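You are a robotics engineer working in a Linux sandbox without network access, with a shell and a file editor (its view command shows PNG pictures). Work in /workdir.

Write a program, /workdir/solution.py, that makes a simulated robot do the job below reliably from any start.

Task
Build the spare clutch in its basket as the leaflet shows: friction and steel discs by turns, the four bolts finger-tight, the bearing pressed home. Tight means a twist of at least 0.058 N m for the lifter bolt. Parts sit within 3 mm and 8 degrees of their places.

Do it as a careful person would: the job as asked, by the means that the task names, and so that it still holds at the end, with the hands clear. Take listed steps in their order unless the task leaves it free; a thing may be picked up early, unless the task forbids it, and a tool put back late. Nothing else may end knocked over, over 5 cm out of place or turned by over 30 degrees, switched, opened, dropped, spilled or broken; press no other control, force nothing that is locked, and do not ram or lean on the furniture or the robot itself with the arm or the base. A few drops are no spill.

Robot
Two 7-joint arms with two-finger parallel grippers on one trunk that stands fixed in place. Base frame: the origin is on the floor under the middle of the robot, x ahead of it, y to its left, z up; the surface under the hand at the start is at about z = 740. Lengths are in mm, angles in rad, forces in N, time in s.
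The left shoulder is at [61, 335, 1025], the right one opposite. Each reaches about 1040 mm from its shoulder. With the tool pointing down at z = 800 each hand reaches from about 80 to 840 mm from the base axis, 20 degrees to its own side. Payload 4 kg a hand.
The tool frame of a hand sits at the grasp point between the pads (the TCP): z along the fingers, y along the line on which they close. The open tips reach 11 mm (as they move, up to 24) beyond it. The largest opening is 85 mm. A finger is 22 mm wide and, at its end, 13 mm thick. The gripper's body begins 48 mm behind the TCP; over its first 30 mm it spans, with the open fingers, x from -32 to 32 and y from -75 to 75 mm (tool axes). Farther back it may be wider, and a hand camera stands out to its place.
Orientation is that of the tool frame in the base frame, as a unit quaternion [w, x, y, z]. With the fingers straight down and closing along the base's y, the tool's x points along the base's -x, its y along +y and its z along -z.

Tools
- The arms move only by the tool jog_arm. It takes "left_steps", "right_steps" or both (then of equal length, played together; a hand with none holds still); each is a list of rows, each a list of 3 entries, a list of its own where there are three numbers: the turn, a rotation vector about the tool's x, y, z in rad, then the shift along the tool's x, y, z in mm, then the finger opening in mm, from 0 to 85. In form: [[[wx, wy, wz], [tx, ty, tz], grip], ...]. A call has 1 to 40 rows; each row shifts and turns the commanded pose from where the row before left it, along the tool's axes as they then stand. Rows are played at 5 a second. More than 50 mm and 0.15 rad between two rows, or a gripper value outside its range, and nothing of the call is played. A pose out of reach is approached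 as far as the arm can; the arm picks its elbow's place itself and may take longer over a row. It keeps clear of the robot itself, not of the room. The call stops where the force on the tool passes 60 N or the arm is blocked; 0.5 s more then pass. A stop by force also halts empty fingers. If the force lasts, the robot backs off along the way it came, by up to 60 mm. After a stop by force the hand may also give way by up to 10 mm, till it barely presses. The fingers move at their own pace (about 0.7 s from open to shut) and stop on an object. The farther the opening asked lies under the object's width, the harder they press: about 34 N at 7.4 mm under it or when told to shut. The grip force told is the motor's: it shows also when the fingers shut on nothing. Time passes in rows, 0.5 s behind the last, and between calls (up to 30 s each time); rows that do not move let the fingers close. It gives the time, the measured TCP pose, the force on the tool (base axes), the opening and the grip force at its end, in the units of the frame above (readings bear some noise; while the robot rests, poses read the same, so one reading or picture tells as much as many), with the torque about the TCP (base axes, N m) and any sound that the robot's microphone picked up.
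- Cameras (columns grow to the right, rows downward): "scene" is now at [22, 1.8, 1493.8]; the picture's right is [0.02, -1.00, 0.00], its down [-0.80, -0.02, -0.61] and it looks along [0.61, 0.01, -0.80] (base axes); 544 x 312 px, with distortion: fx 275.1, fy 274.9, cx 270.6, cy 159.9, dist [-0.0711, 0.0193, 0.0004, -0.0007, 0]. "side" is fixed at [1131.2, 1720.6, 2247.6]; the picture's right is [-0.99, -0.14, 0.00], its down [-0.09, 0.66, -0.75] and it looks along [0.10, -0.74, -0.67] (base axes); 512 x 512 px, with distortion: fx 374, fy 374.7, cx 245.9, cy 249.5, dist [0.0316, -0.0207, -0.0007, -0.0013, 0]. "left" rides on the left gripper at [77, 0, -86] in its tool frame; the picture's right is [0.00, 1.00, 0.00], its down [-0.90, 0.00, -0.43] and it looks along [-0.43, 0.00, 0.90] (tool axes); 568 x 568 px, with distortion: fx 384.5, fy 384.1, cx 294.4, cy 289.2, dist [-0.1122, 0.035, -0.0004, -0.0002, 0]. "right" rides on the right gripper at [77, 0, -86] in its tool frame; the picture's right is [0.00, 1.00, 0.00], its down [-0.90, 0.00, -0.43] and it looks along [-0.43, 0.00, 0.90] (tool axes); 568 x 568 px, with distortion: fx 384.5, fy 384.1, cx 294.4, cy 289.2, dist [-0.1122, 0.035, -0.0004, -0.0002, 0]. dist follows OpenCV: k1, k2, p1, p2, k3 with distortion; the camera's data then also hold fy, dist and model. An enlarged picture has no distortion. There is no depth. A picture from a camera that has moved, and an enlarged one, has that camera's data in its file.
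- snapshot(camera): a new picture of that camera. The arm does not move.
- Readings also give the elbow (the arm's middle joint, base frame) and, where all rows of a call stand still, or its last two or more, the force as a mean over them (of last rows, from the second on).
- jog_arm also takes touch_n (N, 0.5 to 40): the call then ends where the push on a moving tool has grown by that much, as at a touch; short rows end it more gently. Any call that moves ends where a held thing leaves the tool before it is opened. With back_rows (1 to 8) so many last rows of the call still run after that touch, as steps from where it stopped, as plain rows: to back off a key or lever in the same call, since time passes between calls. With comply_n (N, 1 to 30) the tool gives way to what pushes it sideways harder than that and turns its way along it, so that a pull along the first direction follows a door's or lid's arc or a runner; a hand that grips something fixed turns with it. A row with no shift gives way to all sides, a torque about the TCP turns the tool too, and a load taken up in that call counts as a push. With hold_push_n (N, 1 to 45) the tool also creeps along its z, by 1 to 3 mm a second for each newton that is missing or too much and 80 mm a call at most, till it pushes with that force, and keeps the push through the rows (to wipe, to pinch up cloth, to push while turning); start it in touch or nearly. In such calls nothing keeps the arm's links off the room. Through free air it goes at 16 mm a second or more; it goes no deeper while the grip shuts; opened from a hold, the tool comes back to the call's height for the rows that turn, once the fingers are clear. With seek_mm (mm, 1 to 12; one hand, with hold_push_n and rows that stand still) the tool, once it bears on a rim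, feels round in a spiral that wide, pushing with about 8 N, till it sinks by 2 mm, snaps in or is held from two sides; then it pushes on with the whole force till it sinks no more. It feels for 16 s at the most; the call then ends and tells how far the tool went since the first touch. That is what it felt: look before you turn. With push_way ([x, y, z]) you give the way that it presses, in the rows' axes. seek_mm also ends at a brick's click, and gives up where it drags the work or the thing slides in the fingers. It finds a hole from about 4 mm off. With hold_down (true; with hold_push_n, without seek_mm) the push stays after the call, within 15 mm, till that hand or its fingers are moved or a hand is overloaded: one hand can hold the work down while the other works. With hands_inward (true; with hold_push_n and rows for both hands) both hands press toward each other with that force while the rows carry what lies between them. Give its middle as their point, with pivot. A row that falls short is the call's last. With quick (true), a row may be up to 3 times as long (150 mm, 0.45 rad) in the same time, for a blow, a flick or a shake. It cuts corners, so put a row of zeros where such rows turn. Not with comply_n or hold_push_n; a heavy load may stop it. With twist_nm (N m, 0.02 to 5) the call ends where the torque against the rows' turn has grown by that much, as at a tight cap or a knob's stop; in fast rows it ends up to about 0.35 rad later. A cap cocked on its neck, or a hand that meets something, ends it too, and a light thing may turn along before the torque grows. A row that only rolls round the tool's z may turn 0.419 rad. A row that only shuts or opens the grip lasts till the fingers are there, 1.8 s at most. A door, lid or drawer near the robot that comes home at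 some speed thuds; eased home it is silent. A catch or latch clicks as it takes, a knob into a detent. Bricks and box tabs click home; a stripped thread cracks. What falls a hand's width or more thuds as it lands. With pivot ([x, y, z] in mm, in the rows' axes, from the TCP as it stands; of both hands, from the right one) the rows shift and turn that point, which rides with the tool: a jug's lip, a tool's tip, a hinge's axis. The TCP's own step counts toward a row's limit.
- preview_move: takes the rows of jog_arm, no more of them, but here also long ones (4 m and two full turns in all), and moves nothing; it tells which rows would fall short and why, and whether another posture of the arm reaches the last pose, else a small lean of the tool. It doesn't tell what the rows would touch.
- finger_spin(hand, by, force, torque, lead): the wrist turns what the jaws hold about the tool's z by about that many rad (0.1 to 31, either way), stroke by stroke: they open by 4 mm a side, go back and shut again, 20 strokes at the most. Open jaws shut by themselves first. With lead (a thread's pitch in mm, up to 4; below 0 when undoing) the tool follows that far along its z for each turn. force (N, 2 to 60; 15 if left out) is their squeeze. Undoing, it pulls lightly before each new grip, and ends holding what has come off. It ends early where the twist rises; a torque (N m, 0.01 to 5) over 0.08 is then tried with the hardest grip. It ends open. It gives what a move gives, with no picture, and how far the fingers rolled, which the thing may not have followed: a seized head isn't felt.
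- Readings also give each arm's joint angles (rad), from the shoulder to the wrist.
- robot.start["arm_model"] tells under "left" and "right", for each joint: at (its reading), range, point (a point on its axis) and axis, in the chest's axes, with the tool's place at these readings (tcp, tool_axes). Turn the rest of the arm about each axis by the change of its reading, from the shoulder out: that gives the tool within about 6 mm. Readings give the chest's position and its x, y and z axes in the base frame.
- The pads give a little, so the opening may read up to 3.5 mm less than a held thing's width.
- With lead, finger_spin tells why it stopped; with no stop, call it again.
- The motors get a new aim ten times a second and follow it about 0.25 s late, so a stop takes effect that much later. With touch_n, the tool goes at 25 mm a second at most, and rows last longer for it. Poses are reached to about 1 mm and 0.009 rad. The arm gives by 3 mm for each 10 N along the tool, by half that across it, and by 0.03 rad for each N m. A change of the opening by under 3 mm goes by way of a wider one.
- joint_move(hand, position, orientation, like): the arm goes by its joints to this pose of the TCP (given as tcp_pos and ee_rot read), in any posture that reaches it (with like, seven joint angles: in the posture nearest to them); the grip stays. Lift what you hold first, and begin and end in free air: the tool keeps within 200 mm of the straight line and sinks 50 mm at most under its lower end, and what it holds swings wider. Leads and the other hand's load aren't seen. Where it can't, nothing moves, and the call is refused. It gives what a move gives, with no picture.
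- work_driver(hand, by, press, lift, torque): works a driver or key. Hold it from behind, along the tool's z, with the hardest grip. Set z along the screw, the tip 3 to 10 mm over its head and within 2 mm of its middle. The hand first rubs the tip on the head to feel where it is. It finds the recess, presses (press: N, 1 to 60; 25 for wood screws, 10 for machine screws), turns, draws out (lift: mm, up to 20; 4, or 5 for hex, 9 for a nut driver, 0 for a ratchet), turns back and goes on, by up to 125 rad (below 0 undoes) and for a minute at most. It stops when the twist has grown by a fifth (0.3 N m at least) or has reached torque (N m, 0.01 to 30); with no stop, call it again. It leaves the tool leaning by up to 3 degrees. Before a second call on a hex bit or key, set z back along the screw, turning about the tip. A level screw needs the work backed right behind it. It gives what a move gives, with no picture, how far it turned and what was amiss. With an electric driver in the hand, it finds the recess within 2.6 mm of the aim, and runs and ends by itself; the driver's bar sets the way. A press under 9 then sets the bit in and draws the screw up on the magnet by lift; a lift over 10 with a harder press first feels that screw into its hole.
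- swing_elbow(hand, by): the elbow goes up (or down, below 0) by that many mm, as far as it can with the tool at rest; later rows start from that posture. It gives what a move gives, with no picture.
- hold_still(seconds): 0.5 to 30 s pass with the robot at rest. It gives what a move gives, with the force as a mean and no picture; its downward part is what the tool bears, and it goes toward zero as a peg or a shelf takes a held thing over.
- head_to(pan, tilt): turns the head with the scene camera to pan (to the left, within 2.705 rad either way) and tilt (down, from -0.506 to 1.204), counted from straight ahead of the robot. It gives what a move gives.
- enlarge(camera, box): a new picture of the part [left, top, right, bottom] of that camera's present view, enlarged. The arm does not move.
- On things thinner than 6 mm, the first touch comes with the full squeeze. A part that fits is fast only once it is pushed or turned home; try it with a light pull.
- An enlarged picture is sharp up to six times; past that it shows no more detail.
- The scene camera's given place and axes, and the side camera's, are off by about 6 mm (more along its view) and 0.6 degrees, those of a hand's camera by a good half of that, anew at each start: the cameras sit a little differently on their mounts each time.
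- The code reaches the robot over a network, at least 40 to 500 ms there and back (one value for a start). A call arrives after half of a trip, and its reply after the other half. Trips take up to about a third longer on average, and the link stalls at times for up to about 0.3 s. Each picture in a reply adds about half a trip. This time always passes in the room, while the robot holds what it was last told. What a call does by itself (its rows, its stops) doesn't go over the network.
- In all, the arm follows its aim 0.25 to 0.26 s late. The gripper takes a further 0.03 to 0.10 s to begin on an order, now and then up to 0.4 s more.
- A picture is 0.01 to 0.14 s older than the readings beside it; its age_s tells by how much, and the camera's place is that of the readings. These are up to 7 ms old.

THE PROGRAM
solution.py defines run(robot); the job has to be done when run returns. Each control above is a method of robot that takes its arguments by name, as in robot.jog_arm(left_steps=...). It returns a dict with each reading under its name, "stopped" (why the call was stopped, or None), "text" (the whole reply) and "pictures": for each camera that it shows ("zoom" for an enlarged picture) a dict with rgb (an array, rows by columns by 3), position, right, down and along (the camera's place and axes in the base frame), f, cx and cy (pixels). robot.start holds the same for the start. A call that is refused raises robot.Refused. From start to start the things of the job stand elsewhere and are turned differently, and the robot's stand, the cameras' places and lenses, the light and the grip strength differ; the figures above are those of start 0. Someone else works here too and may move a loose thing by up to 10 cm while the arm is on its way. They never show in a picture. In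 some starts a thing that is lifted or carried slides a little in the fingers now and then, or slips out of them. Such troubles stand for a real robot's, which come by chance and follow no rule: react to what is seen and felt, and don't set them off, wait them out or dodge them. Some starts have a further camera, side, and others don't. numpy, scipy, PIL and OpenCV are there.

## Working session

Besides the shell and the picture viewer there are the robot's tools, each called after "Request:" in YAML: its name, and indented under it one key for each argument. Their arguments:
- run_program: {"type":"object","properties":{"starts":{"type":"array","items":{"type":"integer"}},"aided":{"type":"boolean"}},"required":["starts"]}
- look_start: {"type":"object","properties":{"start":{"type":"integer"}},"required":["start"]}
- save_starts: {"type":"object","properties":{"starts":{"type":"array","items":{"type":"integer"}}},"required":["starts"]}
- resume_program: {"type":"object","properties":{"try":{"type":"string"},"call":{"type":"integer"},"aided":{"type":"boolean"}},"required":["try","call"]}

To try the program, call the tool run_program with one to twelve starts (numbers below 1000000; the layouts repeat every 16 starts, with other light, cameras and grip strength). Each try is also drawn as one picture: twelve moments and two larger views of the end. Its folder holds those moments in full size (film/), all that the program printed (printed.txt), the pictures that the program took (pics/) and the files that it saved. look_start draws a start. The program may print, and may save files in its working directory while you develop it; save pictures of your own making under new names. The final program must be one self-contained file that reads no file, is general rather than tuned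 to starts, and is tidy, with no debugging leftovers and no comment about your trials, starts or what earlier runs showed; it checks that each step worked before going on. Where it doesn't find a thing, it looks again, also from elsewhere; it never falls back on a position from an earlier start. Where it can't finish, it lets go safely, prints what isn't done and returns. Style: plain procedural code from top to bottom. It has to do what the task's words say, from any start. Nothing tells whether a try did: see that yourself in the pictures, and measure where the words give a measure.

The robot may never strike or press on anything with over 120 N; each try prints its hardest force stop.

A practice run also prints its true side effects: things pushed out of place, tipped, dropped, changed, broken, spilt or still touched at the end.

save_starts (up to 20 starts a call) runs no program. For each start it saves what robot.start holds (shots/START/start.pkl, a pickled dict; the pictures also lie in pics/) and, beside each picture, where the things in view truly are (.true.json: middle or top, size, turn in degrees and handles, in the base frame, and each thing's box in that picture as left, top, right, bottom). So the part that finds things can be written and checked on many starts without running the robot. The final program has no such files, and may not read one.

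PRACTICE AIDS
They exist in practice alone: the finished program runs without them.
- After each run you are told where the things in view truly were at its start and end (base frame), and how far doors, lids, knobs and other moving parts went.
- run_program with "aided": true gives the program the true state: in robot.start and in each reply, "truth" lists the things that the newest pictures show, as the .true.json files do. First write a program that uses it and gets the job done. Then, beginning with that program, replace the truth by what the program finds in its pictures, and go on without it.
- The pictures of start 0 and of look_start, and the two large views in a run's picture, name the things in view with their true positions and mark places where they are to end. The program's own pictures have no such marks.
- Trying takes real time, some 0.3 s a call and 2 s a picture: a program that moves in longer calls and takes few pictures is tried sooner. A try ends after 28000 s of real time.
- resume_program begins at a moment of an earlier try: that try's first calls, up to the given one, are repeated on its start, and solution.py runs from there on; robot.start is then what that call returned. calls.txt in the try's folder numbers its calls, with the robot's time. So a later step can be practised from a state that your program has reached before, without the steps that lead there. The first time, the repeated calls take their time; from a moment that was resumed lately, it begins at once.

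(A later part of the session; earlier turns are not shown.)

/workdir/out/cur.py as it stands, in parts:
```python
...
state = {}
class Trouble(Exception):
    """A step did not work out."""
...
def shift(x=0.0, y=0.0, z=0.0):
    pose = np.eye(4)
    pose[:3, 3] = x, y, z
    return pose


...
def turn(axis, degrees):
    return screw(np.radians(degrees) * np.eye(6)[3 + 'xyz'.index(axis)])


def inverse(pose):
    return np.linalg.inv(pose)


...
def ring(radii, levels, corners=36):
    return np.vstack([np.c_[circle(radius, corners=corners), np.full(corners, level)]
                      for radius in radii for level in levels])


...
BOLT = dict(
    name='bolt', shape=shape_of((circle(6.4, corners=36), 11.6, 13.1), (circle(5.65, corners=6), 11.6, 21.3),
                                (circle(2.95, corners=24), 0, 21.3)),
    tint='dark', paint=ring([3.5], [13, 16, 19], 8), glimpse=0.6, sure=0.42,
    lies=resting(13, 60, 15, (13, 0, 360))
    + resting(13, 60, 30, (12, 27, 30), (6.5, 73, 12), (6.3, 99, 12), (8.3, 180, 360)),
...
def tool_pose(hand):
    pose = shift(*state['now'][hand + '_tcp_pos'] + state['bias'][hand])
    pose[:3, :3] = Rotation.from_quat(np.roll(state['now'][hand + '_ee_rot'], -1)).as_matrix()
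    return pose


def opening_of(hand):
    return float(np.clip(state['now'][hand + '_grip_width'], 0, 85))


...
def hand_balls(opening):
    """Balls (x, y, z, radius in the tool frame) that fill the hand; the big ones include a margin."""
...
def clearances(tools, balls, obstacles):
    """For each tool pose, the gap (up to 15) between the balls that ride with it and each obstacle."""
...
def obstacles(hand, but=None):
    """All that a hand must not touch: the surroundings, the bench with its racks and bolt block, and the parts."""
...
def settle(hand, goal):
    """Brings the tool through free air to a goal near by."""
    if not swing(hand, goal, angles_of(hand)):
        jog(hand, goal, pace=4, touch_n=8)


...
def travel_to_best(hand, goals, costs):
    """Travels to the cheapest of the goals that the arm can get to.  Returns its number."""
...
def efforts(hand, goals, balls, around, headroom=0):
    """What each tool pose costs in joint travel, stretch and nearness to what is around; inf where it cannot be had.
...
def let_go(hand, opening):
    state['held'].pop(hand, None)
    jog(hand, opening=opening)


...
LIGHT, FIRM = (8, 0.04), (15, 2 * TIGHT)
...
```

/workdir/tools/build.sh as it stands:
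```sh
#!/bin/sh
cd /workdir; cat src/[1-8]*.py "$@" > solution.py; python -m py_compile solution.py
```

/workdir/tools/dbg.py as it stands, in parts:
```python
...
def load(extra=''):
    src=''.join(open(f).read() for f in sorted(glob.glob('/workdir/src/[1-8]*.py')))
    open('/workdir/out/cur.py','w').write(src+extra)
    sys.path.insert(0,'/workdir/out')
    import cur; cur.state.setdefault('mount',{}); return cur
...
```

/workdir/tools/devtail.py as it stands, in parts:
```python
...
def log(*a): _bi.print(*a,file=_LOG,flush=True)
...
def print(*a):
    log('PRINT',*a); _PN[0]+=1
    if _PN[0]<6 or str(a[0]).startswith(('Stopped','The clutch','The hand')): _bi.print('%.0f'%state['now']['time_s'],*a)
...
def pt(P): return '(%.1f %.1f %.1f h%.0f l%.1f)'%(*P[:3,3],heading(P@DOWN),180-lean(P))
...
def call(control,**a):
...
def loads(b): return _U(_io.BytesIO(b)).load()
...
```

```bash
cd /workdir && OMP_NUM_THREADS=1 python - <<'E'
import sys,glob; sys.path.insert(0,'tools'); import dbg
m=dbg.load()
for d in sorted(glob.glob('runs/028_*')+glob.glob('runs/024_*')):
    try:
        s=dbg.loads(m,d+'/ck0000.pkl')[0]; w=s['whole']['left']
        print(d,{k:v for k,v in w.items() if k in('cx','cy','position','fy')},s['now']['left_tcp_pos'],s['now']['time_s'])
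    except Exception as e: print(d,e)
E
sed -n 1,200p src/55_find.py
```

```text
runs/024_start112 {'position': array([ 367.7,  114.7, 1164.5]), 'cx': 294.4, 'cy': 289.2, 'fy': 384.1} [445.3, 115.3, 1079.4] 0.0
runs/024_start113 {'position': array([ 370. ,  108.3, 1142.5]), 'cx': 294.4, 'cy': 289.2, 'fy': 384.1} [447.0, 107.4, 1056.8] 0.0
runs/024_start114 {'position': array([ 365.8,  122.9, 1126.5]), 'cx': 294.4, 'cy': 289.2, 'fy': 384.1} [443.0, 123.8, 1040.7] 0.0
runs/024_start115 {'position': array([ 297.8,   21.4, 1121.7]), 'cx': 294.4, 'cy': 289.2, 'fy': 384.1} [375.7, 21.5, 1036.0] 0.0
runs/024_start116 {'position': array([ 375.8,   79.4, 1126.1]), 'cx': 294.4, 'cy': 289.2, 'fy': 384.1} [453.1, 78.8, 1040.6] 0.0
runs/024_start117 {'position': array([ 374.7,   82.4, 1170.6]), 'cx': 294.4, 'cy': 289.2, 'fy': 384.1} [452.2, 83.3, 1085.3] 0.0
runs/024_start118 {'position': array([ 450.9,  134.5, 1118.6]), 'cx': 294.4, 'cy': 289.2, 'fy': 384.1} [526.6, 134.1, 1033.3] 0.0
runs/024_start119 {'position': array([ 376.5,   70.1, 1122.7]), 'cx': 294.4, 'cy': 289.2, 'fy': 384.1} [454.5, 69.3, 1037.4] 0.0
runs/024_start120 {'position': array([ 462.4,   57.4, 1162.8]), 'cx': 294.4, 'cy': 289.2, 'fy': 384.1} [540.1, 58.0, 1077.1] 0.0
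runs/024_start121 {'position': array([ 367.3,  122.3, 1156.8]), 'cx': 294.4, 'cy': 289.2, 'fy': 384.1} [443.2, 121.6, 1071.3] 0.0
runs/024_start122 {'position': array([ 375.4,   81.8, 1172.7]), 'cx': 294.4, 'cy': 289.2, 'fy': 384.1} [452.6, 81.0, 1087.4] 0.0
runs/024_start123 {'position': array([ 361.7,  140.4, 1129.1]), 'cx': 294.4, 'cy': 289.2, 'fy': 384.1} [437.8, 141.0, 1044.1] 0.0
runs/028_start136 {'position': array([ 373.8,   96.7, 1164.4]), 'cx': 294.4, 'cy': 289.2, 'fy': 384.1} [449.4, 97.3, 1079.1] 0.0
runs/028_start137 {'position': array([ 462.5,   72.4, 1176.4]), 'cx': 294.4, 'cy': 289.2, 'fy': 384.1} [538.6, 71.0, 1090.9] 0.0
runs/028_start138 {'position': array([ 378.8,   68.4, 1148.9]), 'cx': 294.4, 'cy': 289.2, 'fy': 384.1} [454.8, 67.7, 1063.3] 0.0
runs/028_start139 {'position': array([ 373.3,   89. , 1180.5]), 'cx': 294.4, 'cy': 289.2, 'fy': 384.1} [451.1, 89.3, 1094.8] 0.0
runs/028_start140 {'position': array([ 299.4,    0.2, 1087.2]), 'cx': 294.4, 'cy': 289.2, 'fy': 384.1} [376.3, 1.1, 1001.5] 0.0
runs/028_start141 {'position': array([ 376.6,   73.3, 1146.2]), 'cx': 294.4, 'cy': 289.2, 'fy': 384.1} [454.1, 72.7, 1060.8] 0.0
runs/028_start142 {'position': array([ 461.4,   67.6, 1183.8]), 'cx': 294.4, 'cy': 289.2, 'fy': 384.1} [539.2, 67.5, 1098.3] 0.0
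runs/028_start143 {'position': array([ 378.1,   74.9, 1118.4]), 'cx': 294.4, 'cy': 289.2, 'fy': 384.1} [453.8, 74.7, 1032.9] 0.0
runs/028_start144 {'position': array([ 464.9,   40.6, 1191.2]), 'cx': 294.4, 'cy': 289.2, 'fy': 384.1} [541.7, 41.6, 1105.5] 0.0
runs/028_start145 {'position': array([ 365. ,  126.7, 1125. ]), 'cx': 294.4, 'cy': 289.2, 'fy': 384.1} [442.3, 125.8, 1039.5] 0.0
runs/028_start146 {'position': array([ 363.3,  133.3, 1165.5]), 'cx': 294.4, 'cy': 289.2, 'fy': 384.1} [440.4, 132.4, 1079.9] 0.0
runs/028_start150 {'position': array([ 453.5,  114.7, 1105.6]), 'cx': 294.4, 'cy': 289.2, 'fy': 384.1} [531.3, 114.6, 1019.9] 0.0


# ---------------------------------------------------------------- finding parts

FREE = 5, 5, 4, 0.12, 0.12, 0.2
UPRIGHT = 5, 5, 0.5, 0.003, 0.003, 0.2
REGIONS = {'left': ((-125, 245), (-40, 470)), 'right': ((-125, 400), (-560, -40))}


def middle_of(part, pose):
    return moved(pose, [0, 0, part['shape']['height'] / 2])


def refine(part, pose, views, spread, first=2.5):
    """The pose adjusted, within about this spread, to the edges in the views, and how well they bear it out.

    The last view decides where the part is: one taken from another posture of the arm may be a little off.
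    """
    pivot, order = shift(z=part['shape']['height'] / 2), [id(view) for view in views]

    def adjusted(move):
        return about(pose @ pivot, move[:6]) @ inverse(pivot)

    def in_camera(move, view):
        return shift(*move[6 + 2 * order.index(id(view)):][:2]) @ inverse(camera_of(view)) @ adjusted(move)

    spread = np.r_[spread, [0.4] * (2 * len(views) - 2)]
    move, support = fit_edges(part['shape'], views, in_camera, spread, np.geomspace(first, 0.35, 7))
    return adjusted(move), support.min()


def likeness(part, pose, view):
    """How much of the part's tint shows where it should."""
    if part['tint'] is None:
        return 1.0
    middle, margin = middle_of(part, pose), int(part['shape']['radius']) + 35
    plan = plan_of(view, middle - [margin, margin, 0], 2 * margin + 1, 1, part['tint'])
    spots = on_level(camera_of(view)[:3, 3], moved(pose, part['paint']), middle)
    return sample(plan, spots[None] + margin)[..., 2].mean()


def shows(part, pose, views):
    """Whether the colour there speaks for the part; a grey one has to cover the friction disc under it.

    Glare can wash a colour out, so one view that has it is enough.
    """
    if part is STEEL or part is CENTRE:
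        return all(likeness(FRICTION, lifted(pose, 9 * (part is CENTRE)), view) < 0.4 for view in views)
    return part is BOLT or any(likeness(part, pose, view) > 0.3 for view in views)


def best_turn(part, pose, views, spread, count=5):
    """The best fit from this pose and from some turns of it about the part's axis."""
    count = count if part['period'] > 15 else 1
    turns = [turn('z', wrapped(k * part['period'] / count, part['period'])) for k in range(count)]
    return best_of(refine(part, pose @ yaw, views, spread) for yaw in turns)


def best_of(fits):
    return max(fits, key=lambda fit: fit[1], default=(None, 0))


def closer(part, views, poses, reach, tries, flat=UPRIGHT):
    """The part's pose, from one of these within reach, and how well the views bear it out.

    Of each way to lie, so many matches are tried; flat is the spread for those that do not lean.
    """
    def fitted(pose, count=1):
        pose, support = best_turn(part, pose, views, flat if lean(pose) < 1 else FREE, count)
        return pose, support - 0.05 * (lean(pose) > 1)

    pitch, ways = np.clip(part['shape']['radius'] / 30, 0.6, 1.5), {}
    for _, pose in best_matches(part, views, poses, reach, pitch, 0.2 if part is BOLT else 1):
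        ways.setdefault((round(lean(pose)), round(pose[2, 3]) * (lean(pose) < 1)), []).append(pose)
    best = best_of(fitted(pose) for (slope, _), poses in ways.items() for pose in poses[:tries if slope else 1])
    return fitted(best[0], 5) if tries > 1 else best


def lies_at(part, point):
    """The poses in which the part may lie at this point of the table; a bolt in its block stands 6 mm higher."""
    x, y, _ = moved(inverse(state['bench']), point)
    level = state['bench'][2, 3] + 6 * (part is BOLT and abs(x) < 77 and abs(y + 385) < 13)
    return [shift(*point[:2], level) @ lie for lie in part['lies']]


def glimpses(part, views, poses, reach):
    """Scores and points at which the views show something like the part in one of the poses, the likeliest first."""
    pitch = np.clip(part['shape']['radius'] / 12, 1.5, 2.5)
    scores, offsets = sweep(part, views, poses, reach, pitch)
    scores, across = scores.max(0), 2 * int(part['shape']['radius'] / pitch) + 1
    peaks = scores == cv2.dilate(scores, np.ones((across, across)))
    best, middle = np.argwhere(peaks)[np.argsort(-scores[peaks])][:8], middle_of(part, poses[0])
    return [(scores[row, column], middle + [offsets[column], offsets[row], 0]) for row, column in best]


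def hunt(part, views, point, reach, top):
    """The part's pose within reach of the point, however it has landed and with its middle up to top over the bench."""
    def tumbles_at(spot, heights):
        poses = [shift(*spot + [0, 0, height]) @ tumble for height in heights for tumble in part['tumbles']]
        return [pose for pose in poses if moved(pose, core)[:, 2].min() > state['bench'][2, 3] - 3]

    core, radius, found, spots = hull_of(part, -4), part['shape']['radius'], [], []
    for height in np.arange(part['shape']['height'] / 2 - 6 * (radius < 10), top, 6):
        poses = tumbles_at(np.r_[point[:2], state['bench'][2, 3]], [height])
        found += glimpses(part, views, poses, reach)[:3] if poses else []
    for _, spot in sorted(found, key=lambda glimpse: -glimpse[0]):
        if len(spots) < 4 and all(np.linalg.norm(spot - other) > max(10, 0.4 * radius) for other in spots):
            spots.append(spot)
    fits = [closer(part, views, tumbles_at(spot, (-2, 2)), 8, 2, FREE) for spot in spots]
    return best_of(fit for fit in fits if shows(part, fit[0], views))


def crowded(part, middle, others):
    """Whether a part there would be off the table, or where the basket or one of the others is."""
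    x, y, _ = moved(inverse(state['bench']), middle)
    if not (FRONT < x < 445 and WALL < y < 480) or np.hypot(x, y) < 66 or np.hypot(abs(x) - 59, abs(y) - 64) < 9:
        return True
    for other in others:
        away, (inner, outer) = np.hypot(*(middle - middle_of(other['part'], other['pose']))[:2]), span(other['part'])
        if inner - part['shape']['radius'] < away < outer + 4:
            return True
    return False


def span(part):
    """The inner and outer radius of the part's body."""
    return part['tubes'][0][2:4]


def notice(view, point, reach):
    """Brings the lists of loose things and of doubtful ones up to date with what the view shows round the point."""
    def free(thing):
        return not crowded(thing['part'], middle_of(thing['part'], thing['pose']), things)

    hide(view, box(state['bench'] @ LEAFLET, (0, 5), (-215, 215), (0, 305)))
    table, rest = shift(*point[:2], state['bench'][2, 3]), dict(view, clear=view['clear'].copy())
    things, hints = [], [hint for hint in state['hints'] if not in_sight(hint, view, point, reach)]
    for part in PARTS:
        few = [table @ lie for lie in part['lies'][::len(part['lies']) // 8 + 1]]
        for score, spot in glimpses(part, [rest], few, reach):
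            if score > part['glimpse'] and not crowded(part, spot, things):
                pose, support = closer(part, [rest], lies_at(part, spot), 14, 1)
                thing = dict(part=part, pose=pose, views=[view], merit=support + 0.3 * likeness(part, pose, rest))
                if support > 0.5 and thing['merit'] > (0.72 if part['tint'] else 0.85) and free(thing):
                    things.append(thing)
                elif thing['merit'] > (0.5 if part['tint'] else 0.62):
                    hints.append(thing)
        for thing in state['things']:
            if thing['part'] is part and free(thing) and not in_sight(thing, view, point, reach):
                things.append(thing)
        for thing in things:
            if thing['part'] is part and not span(part)[0]:
                hide(rest, moved(thing['pose'], ring([span(part)[1] + 1], [0, part['tubes'][0][5]], 12)))
    state.update(things=things, hints=list(filter(free, hints)))


def in_sight(thing, view, point, reach):
    rim = moved(inverse(camera_of(view)) @ thing['pose'], hull_of(thing['part'], 4))
    clear = sample(view['clear'], pixels(view, rim)[None])
    return clear.min() > 0.99 and np.abs(thing['pose'][:2, 3] - point[:2]).max() < reach - 15


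def hand_for(point):
    """The hand on the point's side of the basket; near the middle, the one that is at work."""
    side = moved(inverse(state['bench']), point)[1]
    return state['active'] if abs(side) < 100 else HANDS[int(side < 0)]


def survey(point, distance, slant=12):
    """Looks at the table round the point and notes what lies there.  Returns the view, if one could be had."""
    try:
        view = look(hand_for(point), point, 0.41 * distance, distance, slant=slant)
    except Trouble as trouble:
        print(f'A place was not seen: {trouble}.')
        return None
    notice(view, point, distance / 2)
    return view


def tiles(hand, pitch):
    """Points about this far apart all over the hand's side of the table, but for what is behind the leaflet."""
    xs, ys = (np.linspace(low, high, 2 * round((high - low) / pitch) + 1)[1::2] for low, high in REGIONS[hand])
    return [moved(state['bench'], [x, y, 10]) for y in ys for x in xs if x < 245 or y < -150]


def examine(part, spot):
    """The part that lies at about this spot on the table, by two close views; None if they do not show it."""
    radius = part['shape']['radius']
    view = survey(spot, 215 + 3 * radius)
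    seen = [(np.hypot(*(middle_of(part, thing['pose']) - spot)[:2]), thing)
            for thing in state['things'] + state['hints'] if thing['part'] is part and thing['views'][0] is view]
    if not seen or min(away for away, _ in seen) > radius + 20:
        return None
    thing = min(seen, key=lambda pair: pair[0])[1]
    spot = middle_of(part, thing['pose'])
    forget(thing)
    try:
        views = [view, look(view['hand'], spot, radius + 40, 190 + 2 * radius, [view], 22)]
    except Trouble as trouble:
        print(f'A second view was not to be had: {trouble}.')
```

```bash
cd /workdir && cat > tools/xtail.py <<'E'

# ================= light-pass harness, development only
_KEYS={114:(443.0,123.8,1040.7),116:(453.1,78.8,1040.6),118:(526.6,134.1,1033.3),119:(454.5,69.3,1037.4),122:(452.6,81.0,1087.4),123:(437.8,141.0,1044.1),140:(376.3,1.1,1001.5),141:(454.1,72.7,1060.8),142:(539.2,67.5,1098.3),143:(453.8,74.7,1032.9),144:(541.7,41.6,1105.5),150:(531.3,114.6,1019.9)}
_VAR={143:(8,0.04),118:(8,0.04),141:(8,0.04),122:(8,0.04),119:(4,0.02),144:(4,0.02),116:(4,0.02),140:(4,0.02),114:(15,0.03),142:(15,0.03),123:(6,0.01),150:(6,0.01)}
_LAY=[]; _RNG=[]
_begin2=begin
def begin(robot):
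    global LIGHT
    _begin2(robot)
    n=min(_KEYS,key=lambda k:np.linalg.norm(np.array(_KEYS[k])-robot.start['left_tcp_pos'])); LIGHT=_VAR[n]; _RNG.append(np.random.default_rng(n))
    if n in (122,140,142,150,116,141,123): _LAY.extend([1,0,1])
    log('VARIANT',n,LIGHT,_LAY)
_set_down=set_down
def set_down(hand,base,offset):
    held=state['held'][hand]; R=_RNG[0]
    if held['part'] is not BOLT or not _LAY or held['grip']['steepest']>90 or _LAY.pop(0)==0: return _set_down(hand,base,offset)
    around=obstacles(hand); room=ring(range(0,64,8),[8],16)
    spots=np.array([state['bench']@shift(x,y) for x in range(-20,130,20) for y in range(-330,-119,20)])
    spots=spots[clearances(spots,np.c_[room,np.full(len(room),6)],around).min(1)>0]
    if not len(spots): return _set_down(hand,base,offset)
    spot=spots[R.integers(len(spots))]
    tools=np.array([spot@shift(z=8)@turn('z',a)@turn('y',35)@turn('z',b) for a in range(0,360,45) for b in range(0,360,60)])@inverse(held['in hand'])
    costs=efforts(hand,tools,hand_balls(24),around,55)+R.random(len(tools))*5
    if not np.isfinite(costs.min()): return _set_down(hand,base,offset)
    settle(hand,tools[travel_to_best(hand,tools,costs)]); let_go(hand,24)
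    log('DROP',pt(tool_pose(hand))); raise Trouble('dropped by the harness')
_snug2=snug
def snug(hand):
    r=_snug2(hand); v=[call('hold_still',seconds=0.6)[hand+'_moment'][2] for _ in range(6)]
    log('REST %.3f F%.0f ratio %.4f w%.2f'%(np.mean(v),state['now'][hand+'_grasp_force'],np.mean(v)/max(state['now'][hand+'_grasp_force'],1),opening_of(hand))); return r
E
tools/build.sh tools/devtail.py tools/xtail.py && sed -n 1,200p tools/fake.py | head -120
```

```text
"""kinematic dry run with truth for vision: python tools/fake.py STARTS"""
import sys,os,glob,json,pickle,time,traceback,numpy as np
sys.path.insert(0,'/workdir/tools'); import dbg
m=dbg.load(); S=m.state
BASK={0:(535,20),1:(585,70),2:(435,70),3:(485,20),4:(535,20),5:(535,70),6:(585,-30),7:(535,20),8:(635,70),9:(435,70),10:(335,70),11:(485,70),12:(535,-30),13:(535,70),14:(535,20),15:(485,70)}
NM={'four-post plate':m.PLATE,'friction disc':m.FRICTION,'plain steel disc':m.STEEL,'clutch centre':m.CENTRE,'lifter plate':m.LIFTER,'clutch spring':m.SPRING,'lifter bolt':m.BOLT}
def truth(n):
    al={}
    for f in glob.glob('/workdir/shots/%d/pics/*.true.json'%n):
        for t in json.load(open(f))['things']: al[t['name'],tuple(t['centre'])]=t
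    for f in glob.glob('/workdir/runs/014_start%d/v0*.pkl'%n):
        for t in pickle.load(open(f,'rb'))['truth'] or []:
            if not any(k[0]==t['name'] and np.linalg.norm(np.subtract(k[1],t['centre']))<5 for k in al): al[t['name'],tuple(t['centre'])]=t
    out=[]
    for t in al.values():
        p=m.BEARING if 'bearing' in t['name'] else NM.get(t['name'])
        if p is None: continue
        sl=np.eye(4)
        if t['tilt']>3 and p in (m.FRICTION,m.STEEL): sl=m.turn('y',t['tilt']*(1 if t['centre'][0]>BASK[n][0]+(150 if p is m.FRICTION else -20) else -1))
        out.append(dict(part=p,pose=m.shift(*t['centre'])@sl@m.turn('z',t['yaw'])@m.shift(z=-p['shape']['height']/2),merit=1,level=740))
    if not any(t['part'] is m.BEARING for t in out): out.append(dict(part=m.BEARING,pose=m.shift(*json.load(open('/workdir/out/bear.json')).get(str(n),[[BASK[n][0]+330,BASK[n][1]-330]])[0],740),merit=1,level=740))
    return out
class Robot:
    class Refused(Exception): pass
    def __init__(s,n):
        s.start=pickle.load(open('/workdir/shots/%d/start.pkl'%n,'rb')); s.r={k:v for k,v in s.start.items()}; s.r['stopped']=None; s.n=0; s.big=0
    def put(s,h,P,q): s.r[h+'_tcp_pos']=P[:3,3].copy(); s.r[h+'_ee_rot']=np.roll(m.Rotation.from_matrix(P[:3,:3]).as_quat(),1); s.r[h+'_joint angles']=q; s.n+=1; return s.r
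    def joint_move(s,hand,position,orientation,like):
        P=m.shift(*position); P[:3,:3]=m.Rotation.from_quat(np.roll(orientation,-1)).as_matrix(); s.r['stopped']=None
        return s.put(hand,P,like)
    def jog_arm(s,left_steps=None,right_steps=None,**k):
        h='left' if left_steps else 'right'; P=m.tool_pose(h); s.r['stopped']=None
        if k.get('hold_push_n',0)>20: P=m.lifted(P,-3)
        for w,t,g in left_steps or right_steps:
            assert np.linalg.norm(t)<=50 and np.linalg.norm(w)<=0.15
            P=P@m.screw([*t,*w])
        s.r[h+'_grasp_force']=34; s.r[h+'_grip_width']=g if g>0 else s.w if S['grip'][h] or h in S['held'] else 0
        q,ok=m.postures(h,P)
        if ok[0]<0: print('   JOG out of reach',h,P[:3,3])
        return s.put(h,P,q[0])
    def hold_still(s,**k):
        s.t=getattr(s,'t',0)+1
        for h in m.HANDS: s.r[h+'_moment']=[0,0,0.2*(s.t%20>8)]; s.r[h+'_grasp_force']=34
        return s.r
    def finger_spin(s,hand,**k): s.r.update({'fingers rolled':30,'stopped':'the twist',hand+'_grip_width':16}); return s.r
def main(n):
    r=Robot(n); T=truth(n); bench=m.shift(*BASK[n],740)
    print('=====',n,len(T),'things')
    m.best_matches=lambda *a,**k:[(2,bench)]; m.solve_mount=lambda *a:(np.eye(4),bench,1)
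    m.picture_of=lambda h,p,rad:dict(hand=h,tool=m.tool_pose(h),told=m.tool_pose(h)@m.EYE,point=p)
    def notice(view,point,reach):
        for t in T:
            if np.abs(t['pose'][:2,3]-point[:2]).max()<reach:
                t['views']=[view]
                if not any(t is o for o in S['things']): S['things'].append(t)
    m.notice=notice
    m.closer=lambda part,views,poses,*a:(min((t for t in T if t['part'] is part),key=lambda t:m.apart(t['pose'],poses[0]))['pose'],1)
    m.astray_on_clutch=m.bolt_against=lambda *a:None; m.shows=lambda *a:True
    m.check_hold=m.follow=m.hide=lambda *a,**k:None; m.best_turn=m.refine=lambda part,pose,*a,**k:(pose,1); m.likeness=lambda p,*a:0 if p is m.FRICTION and S.get('cur') is m.STEEL else 1
    def size_up(*a,**k):
        c=O['size_up'](*a,**k); r.w=c[1]['width']; return c
    def put_aside(h):
        H=S['held'][h]; O['put_aside'](h); P=r.down@H['in hand']; P=m.lifted(P,740-m.moved(P,m.hull_of(H['part']))[:,2].min())
        T.append(dict(part=H['part'],pose=P,merit=1)); print('   put aside',H['part']['name'],P[:2,3].round(),'lean %.0f'%m.lean(P))
    m.put_aside=put_aside
    def lay_down(h): r.down=m.tool_pose(h); m.let_go(h,S['release'])
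    m.lay_down=lay_down
    F=os.environ.get('F')
    if F:
        rng=np.random.default_rng(n)
        for t in T:
            if t['part'] is m.BOLT or t['part'] is m.SPRING:
                L=[l for l in t['part']['lies'] if m.lean(l)>20]; ks=sorted({round(m.lean(l)) for l in L}); k=rng.choice(ks); L=[l for l in L if round(m.lean(l))==k]
                p=t['pose'][:2,3]
                if abs(p[1]-BASK[n][1]+385)<35: p=p+[0,60]
                t['pose']=m.shift(*p,740)@m.turn('z',rng.uniform(0,360))@L[rng.integers(len(L))]
    def pick(t,*a,**k):
        S['cur']=t['part']; h=O['pick'](t,*a,**k); T.remove(min((o for o in T if o['part'] is t['part']),key=lambda o:m.apart(o['pose'],t['pose']))) if 0 else T.pop(int(np.argmin([m.apart(o['pose'],t['pose'])+999*(o['part'] is not t['part']) for o in T])))
        g=S['held'][h]['grip']
        if g['cost']>4 or V: print('  ',t['part']['name'],t['pose'][:2,3].round(),h,'w%.0f cost %.1f'%(g['width'],g['cost']),'part lean %.0f tilt %.0f tau %.0f'%(m.lean(t['pose']),180-m.lean(m.tool_pose(h)),180-m.lean(g['tool'])))
        return h
    m.size_up,m.pick=size_up,pick
    def set_down(h,*a):
        O['set_down'](h,*a)
        if 180-m.lean(m.tool_pose(h))>30: print('      set with',dbg.ps(m,m.tool_pose(h)),'z',m.tool_pose(h)[:3,2].round(1),'q',m.angles_of(h).round(1),'cpu %.0f'%(time.time()-t))
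    m.set_down=set_down
    t=time.time()
    try: m.run(r)
    except Exception: print(traceback.format_exc()[-900:])
    print('calls',r.n,'cpu %.0f'%(time.time()-t))
O=dict(size_up=m.size_up,pick=m.pick,put_aside=m.put_aside,set_down=m.set_down); V=os.environ.get('V')
if __name__=='__main__':
    for n in sys.argv[1:]: main(int(n))
```

```bash
cd /workdir && sed -e "s/^m=dbg.load();/m=dbg.load('\\\\ndef log(*a): print(*a)\\\\ndef pt(P): return P[:3,3]\\\\n'+open('\/workdir\/tools\/xtail.py').read().replace('if n in (122,140,142,150,116,141,123):','if 1:'));/" tools/fake.py > out/fakex.py && grep -n "^m=dbg" out/fakex.py && OMP_NUM_THREADS=1 timeout 300 python out/fakex.py 0 2>&1 | tail -40
```

```text
4:m=dbg.load('\ndef log(*a): print(*a)\ndef pt(P): return P[:3,3]\n'+open('/workdir/tools/xtail.py').read().replace('if n in (122,140,142,150,116,141,123):','if 1:')); S=m.state
===== 0 17 things
VARIANT 150 (6, 0.01) [1, 0, 1]
   friction disc [685.  50.] right w15 cost 5.2 part lean 0 tilt 16 tau 16
   friction disc [685. 340.] left w15 cost 5.6 part lean 0 tilt 8 tau 8
DROP [ 610.33 -245.33  778.96]
Trying again: dropped by the harness.
DROP [ 515.   -248.32  778.96]
Trying again: dropped by the harness.
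Stopped: no bolt is to be seen. Not done: bolts set, bolts tight, bearing pressed home.
calls 321 cpu 50
```

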